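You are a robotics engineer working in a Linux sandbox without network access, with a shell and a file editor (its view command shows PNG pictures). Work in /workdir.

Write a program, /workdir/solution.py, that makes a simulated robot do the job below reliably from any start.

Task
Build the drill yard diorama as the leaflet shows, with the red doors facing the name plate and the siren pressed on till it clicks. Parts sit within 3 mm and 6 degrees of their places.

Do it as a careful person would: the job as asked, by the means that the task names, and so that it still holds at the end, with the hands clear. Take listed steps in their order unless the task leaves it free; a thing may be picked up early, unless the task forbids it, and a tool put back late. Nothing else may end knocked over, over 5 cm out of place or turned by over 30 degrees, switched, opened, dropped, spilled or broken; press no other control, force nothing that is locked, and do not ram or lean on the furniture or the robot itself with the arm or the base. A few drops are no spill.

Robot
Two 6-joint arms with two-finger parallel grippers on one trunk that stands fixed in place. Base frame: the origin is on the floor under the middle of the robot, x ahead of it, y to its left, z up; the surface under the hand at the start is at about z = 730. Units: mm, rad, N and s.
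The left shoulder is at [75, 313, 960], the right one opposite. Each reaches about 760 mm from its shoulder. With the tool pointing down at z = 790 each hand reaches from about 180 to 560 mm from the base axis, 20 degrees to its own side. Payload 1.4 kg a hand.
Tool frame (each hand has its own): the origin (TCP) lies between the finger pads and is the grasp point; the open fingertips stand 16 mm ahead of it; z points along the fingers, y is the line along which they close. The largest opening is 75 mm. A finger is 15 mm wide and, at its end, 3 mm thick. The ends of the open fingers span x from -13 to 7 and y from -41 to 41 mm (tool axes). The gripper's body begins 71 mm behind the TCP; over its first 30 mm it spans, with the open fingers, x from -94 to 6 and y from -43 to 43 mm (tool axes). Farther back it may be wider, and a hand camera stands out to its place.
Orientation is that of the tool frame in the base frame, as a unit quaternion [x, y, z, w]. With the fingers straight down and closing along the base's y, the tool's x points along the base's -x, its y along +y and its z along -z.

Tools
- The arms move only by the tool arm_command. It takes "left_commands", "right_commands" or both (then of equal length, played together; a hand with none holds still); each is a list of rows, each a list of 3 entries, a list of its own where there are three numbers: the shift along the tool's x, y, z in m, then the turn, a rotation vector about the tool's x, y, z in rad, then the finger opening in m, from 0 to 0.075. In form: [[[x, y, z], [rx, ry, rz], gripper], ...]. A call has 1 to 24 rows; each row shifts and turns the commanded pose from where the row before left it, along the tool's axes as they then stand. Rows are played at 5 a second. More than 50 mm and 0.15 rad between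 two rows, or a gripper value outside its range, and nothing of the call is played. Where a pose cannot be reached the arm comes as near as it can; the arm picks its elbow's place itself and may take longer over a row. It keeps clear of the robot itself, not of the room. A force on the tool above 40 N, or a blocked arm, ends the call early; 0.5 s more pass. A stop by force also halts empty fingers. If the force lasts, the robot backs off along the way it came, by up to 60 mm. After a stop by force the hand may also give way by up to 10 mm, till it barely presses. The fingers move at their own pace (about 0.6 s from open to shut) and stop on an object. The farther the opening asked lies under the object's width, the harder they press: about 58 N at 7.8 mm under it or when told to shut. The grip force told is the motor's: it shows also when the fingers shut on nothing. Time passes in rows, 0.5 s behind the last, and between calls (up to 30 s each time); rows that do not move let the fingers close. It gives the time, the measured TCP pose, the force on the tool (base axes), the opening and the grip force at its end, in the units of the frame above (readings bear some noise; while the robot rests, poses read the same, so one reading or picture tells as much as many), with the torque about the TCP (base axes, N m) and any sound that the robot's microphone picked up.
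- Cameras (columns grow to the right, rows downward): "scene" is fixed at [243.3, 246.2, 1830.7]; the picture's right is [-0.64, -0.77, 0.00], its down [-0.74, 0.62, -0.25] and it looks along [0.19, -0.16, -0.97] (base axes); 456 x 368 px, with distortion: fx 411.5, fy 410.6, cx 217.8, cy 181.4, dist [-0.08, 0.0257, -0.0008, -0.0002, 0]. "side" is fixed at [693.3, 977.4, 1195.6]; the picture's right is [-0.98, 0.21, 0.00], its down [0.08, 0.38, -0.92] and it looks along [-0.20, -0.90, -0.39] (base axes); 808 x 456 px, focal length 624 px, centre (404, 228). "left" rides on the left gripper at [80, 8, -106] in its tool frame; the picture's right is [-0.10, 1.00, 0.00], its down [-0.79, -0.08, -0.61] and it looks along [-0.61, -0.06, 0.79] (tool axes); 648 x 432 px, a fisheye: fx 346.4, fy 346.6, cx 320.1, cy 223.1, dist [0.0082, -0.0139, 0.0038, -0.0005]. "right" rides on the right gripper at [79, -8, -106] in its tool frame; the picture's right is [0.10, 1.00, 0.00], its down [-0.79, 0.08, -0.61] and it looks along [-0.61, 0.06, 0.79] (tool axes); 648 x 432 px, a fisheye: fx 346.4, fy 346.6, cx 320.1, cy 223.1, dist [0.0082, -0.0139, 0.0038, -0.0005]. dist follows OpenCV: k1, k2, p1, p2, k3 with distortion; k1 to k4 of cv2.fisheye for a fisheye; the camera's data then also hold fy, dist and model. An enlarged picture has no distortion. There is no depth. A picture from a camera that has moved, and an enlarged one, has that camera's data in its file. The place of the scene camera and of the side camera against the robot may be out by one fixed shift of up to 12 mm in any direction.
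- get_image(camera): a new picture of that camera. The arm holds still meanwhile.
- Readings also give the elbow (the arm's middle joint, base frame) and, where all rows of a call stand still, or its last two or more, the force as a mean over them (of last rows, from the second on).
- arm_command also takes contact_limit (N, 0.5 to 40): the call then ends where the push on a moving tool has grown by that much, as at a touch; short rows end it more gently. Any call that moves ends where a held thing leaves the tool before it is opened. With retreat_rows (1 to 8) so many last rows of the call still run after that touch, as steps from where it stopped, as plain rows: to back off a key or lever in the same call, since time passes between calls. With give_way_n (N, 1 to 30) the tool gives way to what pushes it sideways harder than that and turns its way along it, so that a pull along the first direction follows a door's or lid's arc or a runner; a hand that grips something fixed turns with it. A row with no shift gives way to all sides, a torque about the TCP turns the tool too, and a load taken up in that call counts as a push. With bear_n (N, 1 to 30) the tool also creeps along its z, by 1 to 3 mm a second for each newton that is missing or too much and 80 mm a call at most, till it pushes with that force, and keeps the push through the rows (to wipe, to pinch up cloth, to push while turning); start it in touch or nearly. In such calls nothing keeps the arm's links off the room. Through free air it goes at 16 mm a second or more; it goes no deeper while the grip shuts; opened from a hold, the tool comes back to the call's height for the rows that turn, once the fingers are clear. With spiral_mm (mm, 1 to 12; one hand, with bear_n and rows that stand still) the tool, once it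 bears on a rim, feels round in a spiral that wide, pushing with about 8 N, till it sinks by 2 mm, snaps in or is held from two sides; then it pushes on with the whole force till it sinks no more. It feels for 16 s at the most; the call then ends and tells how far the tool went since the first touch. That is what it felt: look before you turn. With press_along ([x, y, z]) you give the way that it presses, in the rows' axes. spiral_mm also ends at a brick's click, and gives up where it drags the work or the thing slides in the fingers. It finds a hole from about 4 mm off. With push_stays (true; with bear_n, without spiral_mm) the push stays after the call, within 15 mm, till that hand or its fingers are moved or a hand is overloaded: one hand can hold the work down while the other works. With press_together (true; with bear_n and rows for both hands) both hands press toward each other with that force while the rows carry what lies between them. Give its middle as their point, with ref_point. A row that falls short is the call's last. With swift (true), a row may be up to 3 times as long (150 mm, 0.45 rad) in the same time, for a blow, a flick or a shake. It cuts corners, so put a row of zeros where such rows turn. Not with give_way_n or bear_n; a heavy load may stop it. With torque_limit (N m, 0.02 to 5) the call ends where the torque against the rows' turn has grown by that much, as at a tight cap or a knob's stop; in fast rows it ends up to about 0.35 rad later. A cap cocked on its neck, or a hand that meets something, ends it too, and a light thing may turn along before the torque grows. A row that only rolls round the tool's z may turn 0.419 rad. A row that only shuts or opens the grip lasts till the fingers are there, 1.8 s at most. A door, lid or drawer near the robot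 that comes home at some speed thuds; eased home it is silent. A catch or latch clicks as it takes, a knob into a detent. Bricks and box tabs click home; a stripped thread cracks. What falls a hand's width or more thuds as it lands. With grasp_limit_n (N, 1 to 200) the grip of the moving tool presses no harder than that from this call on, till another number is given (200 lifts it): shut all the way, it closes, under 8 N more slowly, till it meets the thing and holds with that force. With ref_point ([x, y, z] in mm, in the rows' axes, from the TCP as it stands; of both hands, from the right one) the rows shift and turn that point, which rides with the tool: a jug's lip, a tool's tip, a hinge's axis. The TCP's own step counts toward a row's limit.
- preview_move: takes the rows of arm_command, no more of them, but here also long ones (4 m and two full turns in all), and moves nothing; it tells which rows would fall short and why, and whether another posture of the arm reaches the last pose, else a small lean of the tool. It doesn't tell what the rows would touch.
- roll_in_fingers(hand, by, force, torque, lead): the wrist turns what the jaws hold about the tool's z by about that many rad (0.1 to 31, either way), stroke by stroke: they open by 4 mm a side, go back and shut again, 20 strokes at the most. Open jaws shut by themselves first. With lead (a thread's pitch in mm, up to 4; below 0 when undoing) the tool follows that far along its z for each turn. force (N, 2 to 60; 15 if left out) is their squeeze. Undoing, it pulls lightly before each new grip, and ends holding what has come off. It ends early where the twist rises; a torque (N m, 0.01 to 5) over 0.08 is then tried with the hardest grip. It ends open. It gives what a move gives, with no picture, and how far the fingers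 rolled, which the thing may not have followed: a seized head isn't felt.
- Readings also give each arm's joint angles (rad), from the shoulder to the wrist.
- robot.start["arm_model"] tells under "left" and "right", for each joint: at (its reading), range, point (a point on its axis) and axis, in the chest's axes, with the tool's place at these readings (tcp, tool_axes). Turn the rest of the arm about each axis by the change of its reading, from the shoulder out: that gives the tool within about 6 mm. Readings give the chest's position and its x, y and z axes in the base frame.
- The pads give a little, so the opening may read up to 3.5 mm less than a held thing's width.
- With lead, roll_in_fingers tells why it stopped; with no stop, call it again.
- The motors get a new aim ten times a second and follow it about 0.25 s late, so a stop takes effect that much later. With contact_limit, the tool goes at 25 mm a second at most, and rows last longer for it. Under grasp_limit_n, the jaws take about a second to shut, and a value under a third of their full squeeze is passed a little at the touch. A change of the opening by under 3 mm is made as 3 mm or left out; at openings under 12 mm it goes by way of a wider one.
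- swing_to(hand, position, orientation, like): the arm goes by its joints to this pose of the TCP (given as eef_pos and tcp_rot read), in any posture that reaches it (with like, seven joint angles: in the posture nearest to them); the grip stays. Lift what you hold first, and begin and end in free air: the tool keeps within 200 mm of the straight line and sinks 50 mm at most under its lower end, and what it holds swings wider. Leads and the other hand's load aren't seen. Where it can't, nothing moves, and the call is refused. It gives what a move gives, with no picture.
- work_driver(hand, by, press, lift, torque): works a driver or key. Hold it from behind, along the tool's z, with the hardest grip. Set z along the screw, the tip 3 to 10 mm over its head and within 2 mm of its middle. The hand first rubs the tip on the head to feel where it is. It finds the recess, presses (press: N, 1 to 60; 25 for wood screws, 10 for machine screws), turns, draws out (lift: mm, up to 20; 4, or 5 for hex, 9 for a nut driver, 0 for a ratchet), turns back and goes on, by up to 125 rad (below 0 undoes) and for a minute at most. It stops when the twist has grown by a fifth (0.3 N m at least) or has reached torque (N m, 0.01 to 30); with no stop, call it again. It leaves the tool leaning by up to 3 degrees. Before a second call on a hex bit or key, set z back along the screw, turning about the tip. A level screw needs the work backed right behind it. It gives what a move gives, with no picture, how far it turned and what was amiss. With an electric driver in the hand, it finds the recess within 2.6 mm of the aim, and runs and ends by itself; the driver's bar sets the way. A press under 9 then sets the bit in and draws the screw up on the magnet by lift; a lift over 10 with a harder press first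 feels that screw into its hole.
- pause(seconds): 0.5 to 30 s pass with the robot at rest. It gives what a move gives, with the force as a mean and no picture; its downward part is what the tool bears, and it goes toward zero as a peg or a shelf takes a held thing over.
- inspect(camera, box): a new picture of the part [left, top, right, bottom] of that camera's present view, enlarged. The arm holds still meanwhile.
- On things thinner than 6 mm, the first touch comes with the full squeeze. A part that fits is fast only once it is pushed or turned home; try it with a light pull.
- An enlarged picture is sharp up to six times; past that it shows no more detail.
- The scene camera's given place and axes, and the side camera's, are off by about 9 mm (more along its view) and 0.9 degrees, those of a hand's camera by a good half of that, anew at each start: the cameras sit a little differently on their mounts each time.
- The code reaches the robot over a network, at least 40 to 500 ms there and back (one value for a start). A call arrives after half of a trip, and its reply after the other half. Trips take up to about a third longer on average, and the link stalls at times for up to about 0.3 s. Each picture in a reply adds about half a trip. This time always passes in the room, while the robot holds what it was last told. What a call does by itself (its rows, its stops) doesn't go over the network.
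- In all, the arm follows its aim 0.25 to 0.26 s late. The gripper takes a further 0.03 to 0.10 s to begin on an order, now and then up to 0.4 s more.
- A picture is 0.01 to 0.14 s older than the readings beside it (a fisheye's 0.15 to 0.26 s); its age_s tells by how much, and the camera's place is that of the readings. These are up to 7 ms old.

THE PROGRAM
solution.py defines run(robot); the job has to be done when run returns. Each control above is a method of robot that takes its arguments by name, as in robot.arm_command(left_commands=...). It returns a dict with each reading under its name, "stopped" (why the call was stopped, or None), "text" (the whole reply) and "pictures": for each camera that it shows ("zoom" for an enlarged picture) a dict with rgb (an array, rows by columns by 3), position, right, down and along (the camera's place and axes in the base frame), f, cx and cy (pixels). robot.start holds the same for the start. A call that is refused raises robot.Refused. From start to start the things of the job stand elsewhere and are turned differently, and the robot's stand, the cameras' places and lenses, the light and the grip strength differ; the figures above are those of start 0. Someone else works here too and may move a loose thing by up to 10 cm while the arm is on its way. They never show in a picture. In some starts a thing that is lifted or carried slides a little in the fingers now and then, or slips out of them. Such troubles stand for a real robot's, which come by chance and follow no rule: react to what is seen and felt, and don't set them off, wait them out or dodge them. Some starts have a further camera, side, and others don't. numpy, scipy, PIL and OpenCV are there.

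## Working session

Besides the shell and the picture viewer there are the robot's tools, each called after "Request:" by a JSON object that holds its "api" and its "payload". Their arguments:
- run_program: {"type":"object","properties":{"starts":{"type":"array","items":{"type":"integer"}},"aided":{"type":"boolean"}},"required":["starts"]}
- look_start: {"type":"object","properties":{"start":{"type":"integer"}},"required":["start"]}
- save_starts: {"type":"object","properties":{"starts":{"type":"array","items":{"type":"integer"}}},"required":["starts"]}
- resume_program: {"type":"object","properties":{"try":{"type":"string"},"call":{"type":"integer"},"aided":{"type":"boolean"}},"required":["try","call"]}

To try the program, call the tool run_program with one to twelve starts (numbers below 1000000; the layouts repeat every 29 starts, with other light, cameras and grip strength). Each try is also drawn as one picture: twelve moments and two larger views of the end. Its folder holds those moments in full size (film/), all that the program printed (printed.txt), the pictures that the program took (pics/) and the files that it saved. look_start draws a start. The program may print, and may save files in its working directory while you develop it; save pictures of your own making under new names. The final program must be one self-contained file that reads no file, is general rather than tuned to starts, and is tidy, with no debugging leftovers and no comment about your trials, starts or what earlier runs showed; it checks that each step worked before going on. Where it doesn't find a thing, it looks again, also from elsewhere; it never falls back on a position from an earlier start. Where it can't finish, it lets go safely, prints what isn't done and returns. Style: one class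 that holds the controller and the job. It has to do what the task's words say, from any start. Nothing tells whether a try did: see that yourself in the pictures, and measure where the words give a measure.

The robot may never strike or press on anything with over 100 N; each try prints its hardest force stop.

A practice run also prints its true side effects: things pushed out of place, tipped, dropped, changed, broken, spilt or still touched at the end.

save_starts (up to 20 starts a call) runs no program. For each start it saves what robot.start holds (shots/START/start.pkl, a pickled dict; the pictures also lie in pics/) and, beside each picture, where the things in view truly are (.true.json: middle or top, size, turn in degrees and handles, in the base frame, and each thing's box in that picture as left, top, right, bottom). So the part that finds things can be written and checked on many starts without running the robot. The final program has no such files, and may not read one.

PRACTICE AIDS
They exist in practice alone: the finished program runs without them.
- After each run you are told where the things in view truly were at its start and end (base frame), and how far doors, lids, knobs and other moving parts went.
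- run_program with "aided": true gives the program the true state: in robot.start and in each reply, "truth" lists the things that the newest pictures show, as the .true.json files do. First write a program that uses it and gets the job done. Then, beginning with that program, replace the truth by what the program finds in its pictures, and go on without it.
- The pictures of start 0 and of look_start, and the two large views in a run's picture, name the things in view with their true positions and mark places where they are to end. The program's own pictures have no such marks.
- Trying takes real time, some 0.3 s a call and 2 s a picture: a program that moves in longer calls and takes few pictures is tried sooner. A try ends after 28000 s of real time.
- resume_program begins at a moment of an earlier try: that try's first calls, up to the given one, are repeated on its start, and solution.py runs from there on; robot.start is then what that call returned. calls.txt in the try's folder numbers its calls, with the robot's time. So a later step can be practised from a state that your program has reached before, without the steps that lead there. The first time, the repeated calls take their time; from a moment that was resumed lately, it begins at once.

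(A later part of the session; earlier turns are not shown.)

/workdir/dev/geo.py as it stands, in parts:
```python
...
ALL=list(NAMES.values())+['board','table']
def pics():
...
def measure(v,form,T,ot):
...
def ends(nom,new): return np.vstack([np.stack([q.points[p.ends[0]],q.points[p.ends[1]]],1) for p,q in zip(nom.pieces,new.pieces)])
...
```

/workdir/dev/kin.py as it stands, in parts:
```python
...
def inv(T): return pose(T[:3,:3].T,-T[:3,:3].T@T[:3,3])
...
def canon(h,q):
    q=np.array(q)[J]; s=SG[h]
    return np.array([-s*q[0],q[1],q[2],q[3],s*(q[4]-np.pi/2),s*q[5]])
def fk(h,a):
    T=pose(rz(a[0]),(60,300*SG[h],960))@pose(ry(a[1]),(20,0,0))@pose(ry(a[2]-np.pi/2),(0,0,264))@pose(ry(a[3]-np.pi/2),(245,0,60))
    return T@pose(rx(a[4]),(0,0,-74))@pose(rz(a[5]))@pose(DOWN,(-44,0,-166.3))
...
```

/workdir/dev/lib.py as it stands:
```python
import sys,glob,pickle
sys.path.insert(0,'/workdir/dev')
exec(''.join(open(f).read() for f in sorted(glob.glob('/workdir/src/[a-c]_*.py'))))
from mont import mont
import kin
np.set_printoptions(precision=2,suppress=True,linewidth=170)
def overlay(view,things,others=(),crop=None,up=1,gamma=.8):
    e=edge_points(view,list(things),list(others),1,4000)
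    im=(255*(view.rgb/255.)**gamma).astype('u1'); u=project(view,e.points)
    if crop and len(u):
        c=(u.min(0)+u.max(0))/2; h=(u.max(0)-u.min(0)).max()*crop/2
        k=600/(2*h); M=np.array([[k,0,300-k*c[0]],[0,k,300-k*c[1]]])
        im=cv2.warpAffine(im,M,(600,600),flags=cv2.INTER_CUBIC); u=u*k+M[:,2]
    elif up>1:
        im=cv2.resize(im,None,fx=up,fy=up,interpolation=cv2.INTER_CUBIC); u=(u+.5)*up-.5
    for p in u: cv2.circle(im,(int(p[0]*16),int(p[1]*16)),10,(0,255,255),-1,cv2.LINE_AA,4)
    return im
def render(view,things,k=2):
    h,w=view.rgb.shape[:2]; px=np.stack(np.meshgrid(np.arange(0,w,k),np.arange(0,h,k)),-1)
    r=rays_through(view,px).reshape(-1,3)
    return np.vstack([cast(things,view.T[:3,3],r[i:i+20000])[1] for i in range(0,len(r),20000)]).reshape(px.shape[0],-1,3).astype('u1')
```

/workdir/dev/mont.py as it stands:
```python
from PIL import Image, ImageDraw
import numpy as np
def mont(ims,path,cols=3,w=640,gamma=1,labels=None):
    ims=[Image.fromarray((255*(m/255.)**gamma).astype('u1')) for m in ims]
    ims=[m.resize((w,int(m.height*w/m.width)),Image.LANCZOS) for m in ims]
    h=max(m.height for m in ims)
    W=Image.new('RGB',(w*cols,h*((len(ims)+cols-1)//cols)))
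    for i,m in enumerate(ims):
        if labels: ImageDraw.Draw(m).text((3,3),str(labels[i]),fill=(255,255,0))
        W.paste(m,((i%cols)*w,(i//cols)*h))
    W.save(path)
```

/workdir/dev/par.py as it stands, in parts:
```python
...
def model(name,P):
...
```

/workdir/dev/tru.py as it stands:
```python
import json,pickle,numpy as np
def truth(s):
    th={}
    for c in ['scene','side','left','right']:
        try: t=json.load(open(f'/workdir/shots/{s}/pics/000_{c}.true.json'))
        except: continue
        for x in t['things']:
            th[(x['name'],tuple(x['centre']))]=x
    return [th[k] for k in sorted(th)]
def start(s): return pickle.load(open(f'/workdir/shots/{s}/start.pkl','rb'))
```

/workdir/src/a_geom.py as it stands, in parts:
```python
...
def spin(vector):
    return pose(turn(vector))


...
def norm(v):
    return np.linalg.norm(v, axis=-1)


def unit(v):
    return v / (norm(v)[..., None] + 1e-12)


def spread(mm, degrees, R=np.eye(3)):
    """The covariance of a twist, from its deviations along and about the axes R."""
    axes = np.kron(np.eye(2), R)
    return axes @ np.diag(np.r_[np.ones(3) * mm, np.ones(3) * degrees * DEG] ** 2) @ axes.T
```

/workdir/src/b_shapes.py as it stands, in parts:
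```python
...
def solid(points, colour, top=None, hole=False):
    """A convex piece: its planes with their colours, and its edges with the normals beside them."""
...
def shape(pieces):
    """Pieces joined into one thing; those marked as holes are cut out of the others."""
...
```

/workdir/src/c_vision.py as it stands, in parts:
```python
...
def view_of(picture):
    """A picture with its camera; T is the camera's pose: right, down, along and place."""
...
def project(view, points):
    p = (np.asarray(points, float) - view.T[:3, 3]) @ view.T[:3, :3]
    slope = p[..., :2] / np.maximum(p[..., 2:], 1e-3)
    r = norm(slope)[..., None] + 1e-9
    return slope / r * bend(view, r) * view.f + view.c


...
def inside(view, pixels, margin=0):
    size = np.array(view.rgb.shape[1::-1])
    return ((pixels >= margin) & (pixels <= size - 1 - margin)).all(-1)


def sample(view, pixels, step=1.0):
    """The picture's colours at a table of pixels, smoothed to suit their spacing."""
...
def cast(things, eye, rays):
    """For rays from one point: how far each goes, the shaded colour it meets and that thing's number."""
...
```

```bash
cd /workdir/dev && cat > fing.py <<'E'
from geo import *
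F=dict(xf=6.5,xa=-4.5,t0=2.8,z1=-4.,t1=7.5,i1=.5,xb=-24.,z2=-30.,xc=-47.,t2=19.,i2=2.,z3=-44.,xd=-85.,t3=25.,i3=3.,z4=-60.,zt=16.)
if os.path.exists('F.json'): F.update(json.load(open('F.json')))
def fingers(F,w):
    p=Bag(**F); L=[]
    lv=[(p.zt,p.xa,0,p.t0),(p.z1,p.xb,p.i1,p.t1),(p.z2,p.xc,p.i2,p.t2),(p.z3,p.xd,p.i3,p.t3),(p.z4,p.xd,p.i3,p.t3)]
    for s in (1,-1):
        for a,b in zip(lv,lv[1:]): L.append(solid([(x,s*(w/2+t),z) for z,xb,i,o in (a,b) for x in (xb,p.xf) for t in (i,o)],(52,52,52)))
    f=shape(L); e=f.edges
    f.sharp&=~((e[:,0,2]==e[:,1,2])&(e[:,0,2]<p.zt))
    return f
def data():
    D=[]
    for d in ('007_start0','006_start14','006_start2'):
        L=pickle.load(open(f'../runs/{d}/log.pkl','rb'))
        for n,k,r in L:
            if 'time' in r: last=r
            if n in('get_image','inspect'):
                c=k['camera']; v=view_of(list(r['pictures'].values())[0]); h='left' if c=='side' else c
                if c=='side' and d[2]!='7' or last[h+'_grip_force']>5 and last[h+'_grip_width']>2: continue
                if c!='side' and n=='inspect' and k['box'][0]!=200: continue
                v.T=inv(kin.fk(h,kin.canon(h,last[h+'_joint angles'])))@v.T
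                D.append(Bag(v=v,c=c,w=round(last[h+'_grip_width'],1) if last[h+'_grip_width']<74 else 75,T=np.eye(4),tag=d))
    for s in range(40):
        st=tru.start(s)
        for h in kin.SG:
            v=view_of(st['pictures'][h]); v.T=inv(kin.fk(h,kin.canon(h,st[h+'_joint angles'])))@v.T; D.append(Bag(v=v,c=h,w=75,T=np.eye(4),tag=s))
    return D
if __name__=='__main__':
    D=data(); keys=[k for k in F if k not in('z2','z4')]
    for it in range(5):
        H=np.zeros((len(keys),)*2); g=np.zeros(len(keys)); cache={}
        for d in D:
            if d.w not in cache:
                m=fingers(F,d.w); E0=ends(m,m); cache[d.w]=m,np.array([(ends(m,fingers({**F,k:F[k]+.01},d.w))-E0)/.01 for k in keys])
            m,dE=cache[d.w]; pr=spread(15,3) if d.c=='side' else spread(3.5,.5); piv=d.v.T[:3,3] if d.c!='side' else np.zeros(3)
            f=fit(d.v,[(m,np.eye(4))],[],piv,pr); d.T=f.motion; d.tw=f.twist; d.match=f.match
            if f.match<.15: continue
            q=measure(d.v,m,d.T,[]); e=q.e
            Jp=np.c_[e.normal,np.cross(e.points-piv,e.normal)]/e.pitch[:,None]
            dp=dE[:,q.ed,0]*(1-q.t)[:,None]+dE[:,q.ed,1]*q.t[:,None]; Jk=np.einsum('knj,nj->nk',dp,e.normal@d.T[:3,:3])/e.pitch[:,None]
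            w=q.w/(1+(q.d/3)**2)*(.3 if isinstance(d.tag,int) else 1); Pi=np.linalg.inv(pr)*3; Hpp=Jp.T@(Jp*w[:,None])+Pi; Hpk=Jp.T@(Jk*w[:,None]); K=np.linalg.solve(Hpp,Hpk)
            H+=Jk.T@(Jk*w[:,None])-Hpk.T@K; g+=Jk.T@(w*q.d)-K.T@(Jp.T@(w*q.d)-Pi@f.twist)
        x=np.linalg.solve(H+np.eye(len(keys))*2,g)
        for k,v in zip(keys,x): F[k]+=float(v)
        tw=np.array([d.tw for d in D if isinstance(d.tag,int)]); tw[:,3:]/=DEG
        print({k:round(v,1) for k,v in F.items()},'match %.2f'%np.mean([d.match for d in D]),tw.mean(0),tw.std(0))
    json.dump(F,open('F.json','w'))
    S=[d for d in D if d.c=='side']; Hn=[d for d in D if d.c!='side']
    mont([overlay(d.v,[(fingers(F,d.w),d.T)],crop=1.1,gamma=.55) for d in [S[0],S[2],S[4],Hn[0],Hn[1],Hn[9],Hn[-1],Hn[-8]]],'/tmp/a.png',cols=4,w=480)
E
time python3 fing.py; python3 -c "
import pickle; L=pickle.load(open('../runs/007_start0/log.pkl','rb'))
for n,k,r in L:
    if n=='get_image': p=r['pictures'][k['camera']]; print({a:p[a] for a in p if a!='rgb'}); break"
```

```text
{'xf': 5.1, 'xa': -5.6, 't0': 3.8, 'z1': -3.8, 't1': 7.6, 'i1': 0.7, 'xb': -25.7, 'z2': -30.0, 'xc': -49.0, 't2': 18.5, 'i2': 2.4, 'z3': -45.2, 'xd': -86.8, 't3': 25.0, 'i3': 3.1, 'z4': -60.0, 'zt': 17.6} match 0.41 [-4.52 -0.26 -5.04  0.02  1.09  0.01] [4.34 3.58 4.57 0.46 0.37 0.65]
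{'xf': 5.3, 'xa': -5.5, 't0': 3.6, 'z1': -4.5, 't1': 7.4, 'i1': 0.6, 'xb': -26.1, 'z2': -30.0, 'xc': -49.1, 't2': 17.8, 'i2': 2.4, 'z3': -46.4, 'xd': -86.8, 't3': 24.6, 'i3': 3.3, 'z4': -60.0, 'zt': 18.2} match 0.46 [-2.13 -0.26 -3.65 -0.    0.42  0.02] [4.35 3.37 4.76 0.42 0.33 0.36]
{'xf': 5.6, 'xa': -5.3, 't0': 3.3, 'z1': -5.3, 't1': 7.2, 'i1': 0.6, 'xb': -26.3, 'z2': -30.0, 'xc': -49.0, 't2': 17.2, 'i2': 2.4, 'z3': -47.2, 'xd': -86.2, 't3': 24.4, 'i3': 3.6, 'z4': -60.0, 'zt': 18.2} match 0.47 [-1.69 -0.34 -2.85 -0.    0.27  0.02] [4.33 3.47 4.62 0.42 0.32 0.32]
{'xf': 5.9, 'xa': -5.3, 't0': 3.1, 'z1': -5.9, 't1': 7.1, 'i1': 0.6, 'xb': -26.6, 'z2': -30.0, 'xc': -48.6, 't2': 16.8, 'i2': 2.4, 'z3': -47.7, 'xd': -84.6, 't3': 24.2, 'i3': 3.8, 'z4': -60.0, 'zt': 18.1} match 0.48 [-1.25 -0.2  -2.8   0.01  0.13  0.03] [4.39 3.47 4.76 0.44 0.31 0.3 ]
{'xf': 6.1, 'xa': -5.4, 't0': 3.0, 'z1': -6.3, 't1': 7.1, 'i1': 0.6, 'xb': -27.0, 'z2': -30.0, 'xc': -48.4, 't2': 16.7, 'i2': 2.3, 'z3': -48.1, 'xd': -83.1, 't3': 24.2, 'i3': 3.9, 'z4': -60.0, 'zt': 17.9} match 0.48 [-1.3  -0.29 -2.38  0.02  0.04  0.03] [4.27 3.55 4.6  0.45 0.32 0.34]
{'position': array([ 350.8,  228.3, 1041.3]), 'right': array([ 0.3662,  0.9304, -0.0119]), 'down': array([ 0.7409, -0.2838,  0.6086]), 'along': array([ 0.5629, -0.2317, -0.7934]), 'f': 346.4, 'cx': 320.1, 'cy': 223.1, 'fy': 346.6, 'dist': array([ 0.0082, -0.0139,  0.0038, -0.0005]), 'model': 'fisheye', 'age_s': 0.155}
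real	0m21.912s
user	0m40.843s
sys	0m1.252s
```

View /tmp/a.png

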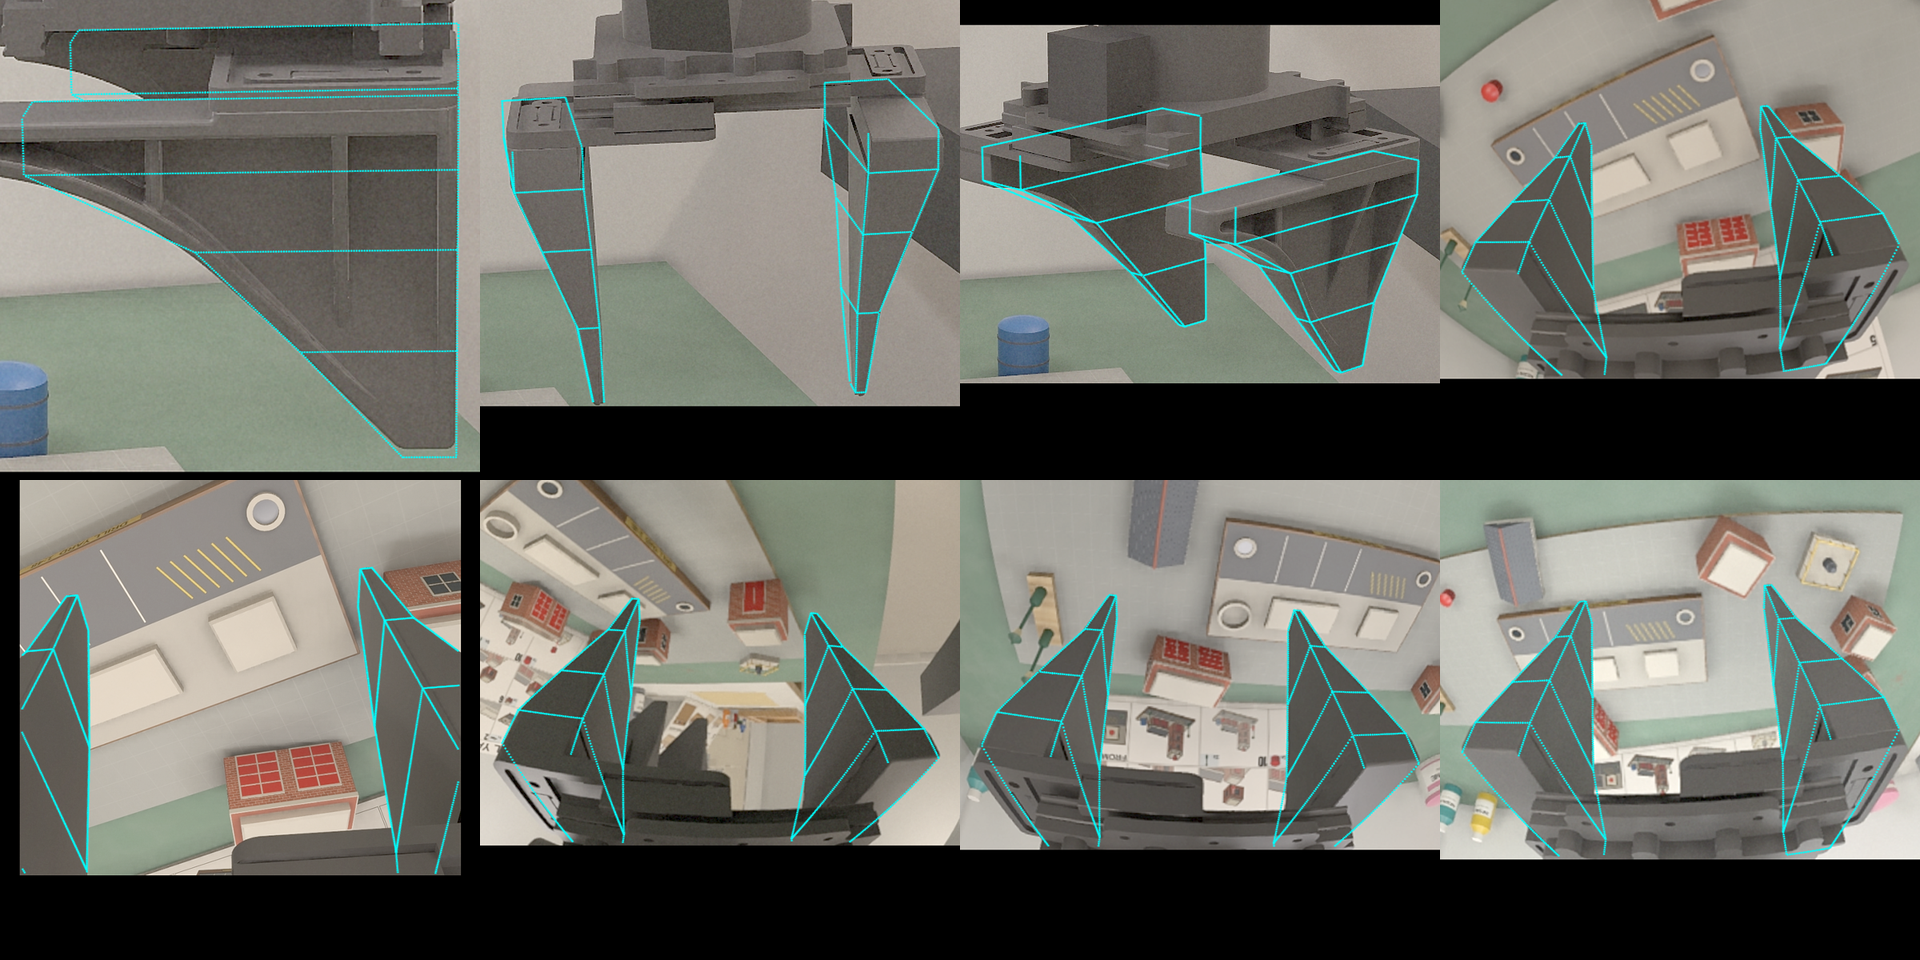

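```bash
cd /workdir/dev && python3 - <<'E'
from lib import *
import tru, json
S=[tru.start(s) for s in range(40)]
print(np.ptp([s['chest position'] for s in S],axis=0), np.array([np.abs(kin.fk(h,kin.canon(h,s[h+'_joint angles']))[:3,3]-s[h+'_eef_pos']) for s in S for h in kin.SG]).max(0))
m=np.array([(inv(kin.fk(h,kin.canon(h,s[h+'_joint angles'])))@view_of(s['pictures'][h]).T)[:3,3] for s in S for h in ['left']]); print(m.min(0),m.max(0))
for h in kin.SG:
  m=np.array([s[h+'_eef_pos'] for s in S]); print(h,m.min(0),m.max(0))
m=np.array([np.r_[s['pictures']['scene']['position'],s['pictures']['scene']['f'],s['pictures']['left']['f']] for s in S]); print(m.min(0),m.max(0))
mont([s['pictures']['scene']['rgb'] for s in S[:24]],'/tmp/a.png',cols=6,w=320)
F=json.load(open('F.json'))
for k in ('zt','z1','z3'): F[k]-=1.9
F['xc']+=1; json.dump(F,open('F.json','w'))
E
sed -i "s/not in('z2','z4')/not in('z2','z4','zt')/" fing.py; cp /tmp/a.png /tmp/b.png; python3 fing.py | tail -1
```

```text
[0.5 0.4 0.5] [0.53 0.63 0.55]
[  78.43    7.1  -107.2 ] [  80.46    8.62 -106.05]
left [258.2  56.5 954. ] [ 363.9  547.8 1023.6]
right [ 244.2 -483.9  955.4] [ 375.2  -54.  1020.2]
[  -7.7 -403.9 1466.4  194.8  346.4] [ 751.5  408.7 2191.   474.3  346.4]
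{'xf': 6.5, 'xa': -6.4, 't0': 2.8, 'z1': -9.1, 't1': 7.2, 'i1': 0.8, 'xb': -28.6, 'z2': -30.0, 'xc': -46.1, 't2': 16.0, 'i2': 1.9, 'z3': -50.7, 'xd': -76.4, 't3': 24.4, 'i3': 4.5, 'z4': -60.0, 'zt': 16.0} match 0.48 [-0.88 -0.26 -1.7  -0.01 -0.16  0.02] [4.39 3.46 4.75 0.39 0.32 0.35]
```

View /tmp/b.png

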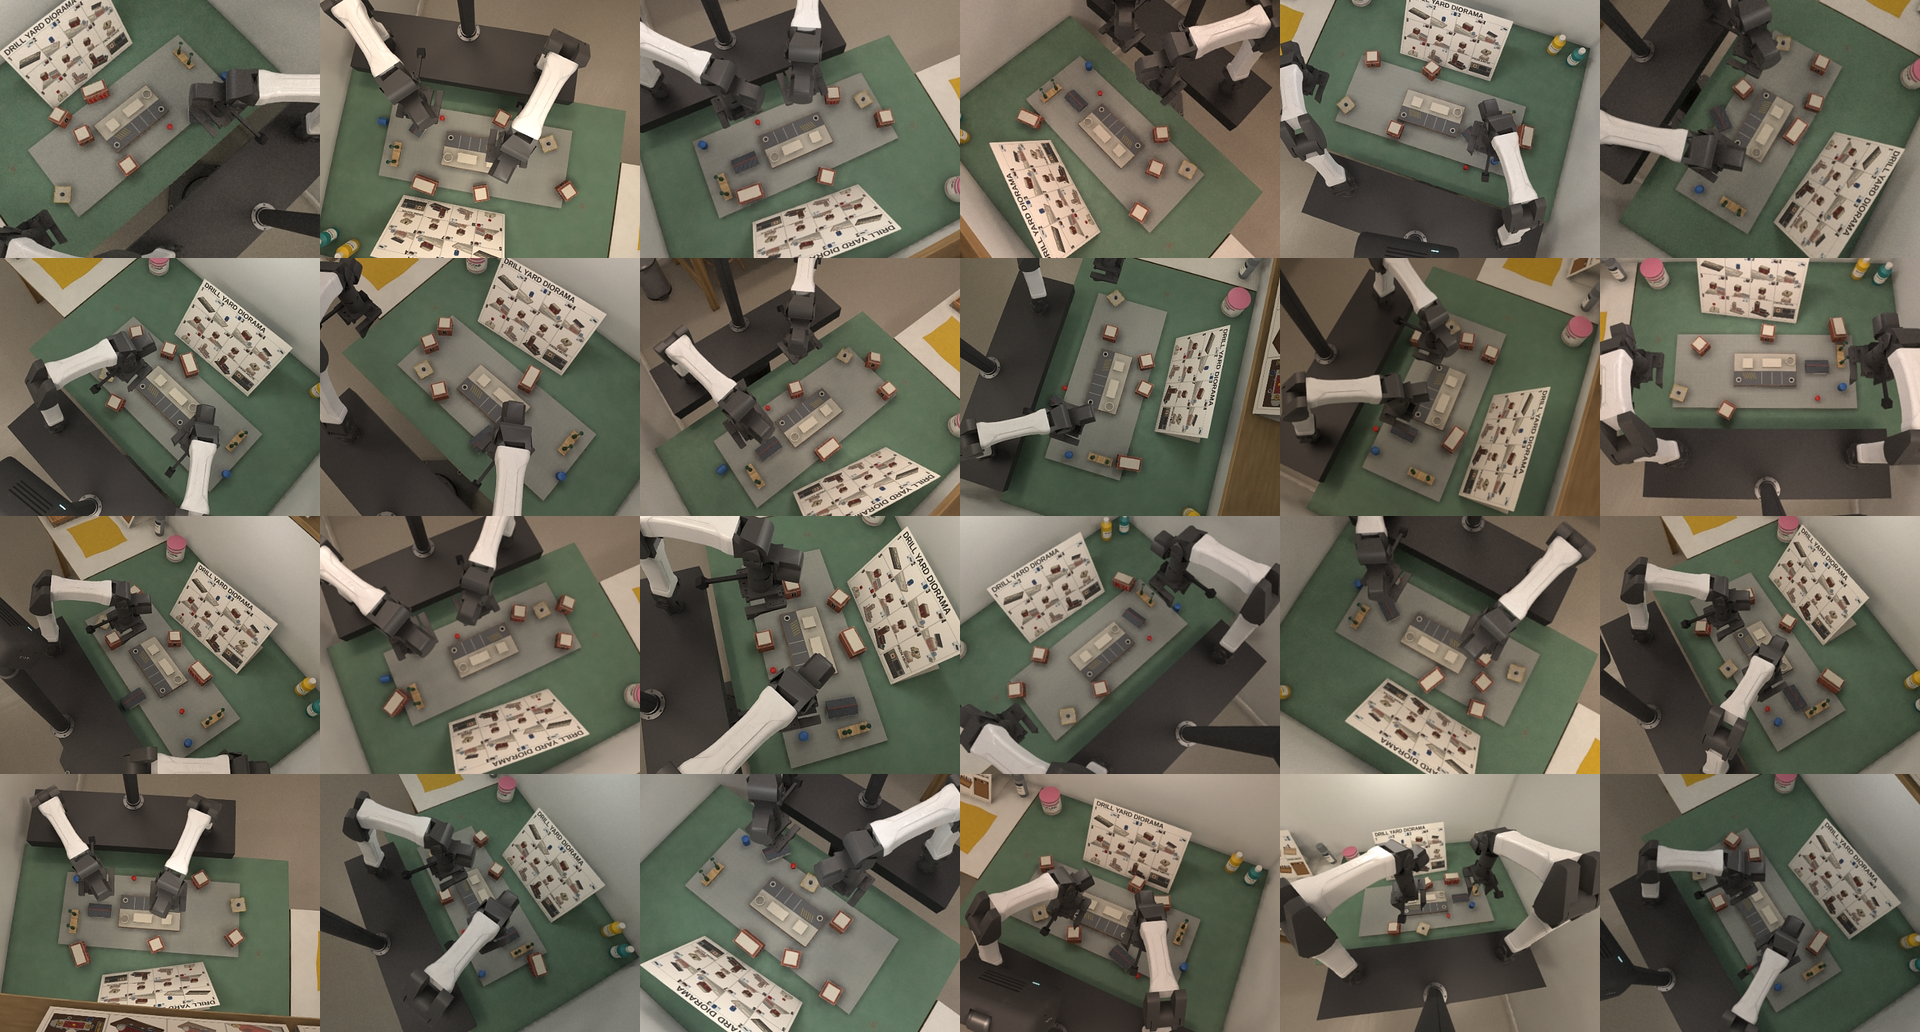

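```bash
cd /workdir/dev && cat > t8.py <<'E'
from geo import *
D=pics(); C,poses=pickle.load(open('geo.pkl','rb')); M={n:model(n,P) for n in ALL}
best={}
for j,(tag,c,v,W,piv) in enumerate(D):
    v.T=C[j][2]
    for i,(n,_) in enumerate(W[:-1]):
        if n not in('ground','house','window','base','roof'): continue
        T=poses[j,i]; hx,hy={'house':(46,26),'base':(130,70),'roof':(49,29)}.get(n,(28,28))
        for k in ((0,) if n in('ground','window','base') else (0,1)):
            F=T@spin(Z*k*np.pi/2); a,b=((hx,hy),(hy,hx))[k%2]
            ctr=at(F,(0,-b,10)); d=v.T[:3,3]-ctr; q=(unit(d)@-F[:3,1])*v.f[0]/norm(d)
            if not inside(v,project(v,at(F,[(-a*.9,-b,0),(a*.9,-b,30)])),0).all(): continue
            if cast([(M[m],U) for m,U in W[:-1]],v.T[:3,3],-unit(d)[None])[0][0]<norm(d)-3 or c!='side' and project(v,ctr)[1]>v.c[1]+.1*v.f[0]: continue
            if q>best.get((n,k),(0,))[0]: best[n,k]=q,v,F,a,b
ims=[]
for (n,k),(q,v,F,a,b) in best.items():
    s=60 if n!='base' else 60; xs=np.arange(-s,s,.25); zs=np.arange(65,-5,-.25); G=np.stack([*np.meshgrid(xs,zs)],-1)
    im=sample(v,project(v,at(F,np.stack([G[...,0],G[...,0]*0-b,G[...,1]],-1).reshape(-1,3))).reshape(len(zs),-1,2)).astype('u1')
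    for x in range(-60,60,10):
        for z in range(0,61,10): cv2.circle(im,(int((x+s)*4),int((65-z)*4)),1,(0,255,255),-1)
    ims.append(im); print(n,k,round(q,2))
mont(ims,'/tmp/a.png',cols=4,w=480,gamma=.8)
E
python3 t8.py
```

```text
ground 0 0.85
roof 0 0.58
window 0 1.24
house 1 0.52
roof 1 1.31
base 0 0.76
house 0 0.64
```

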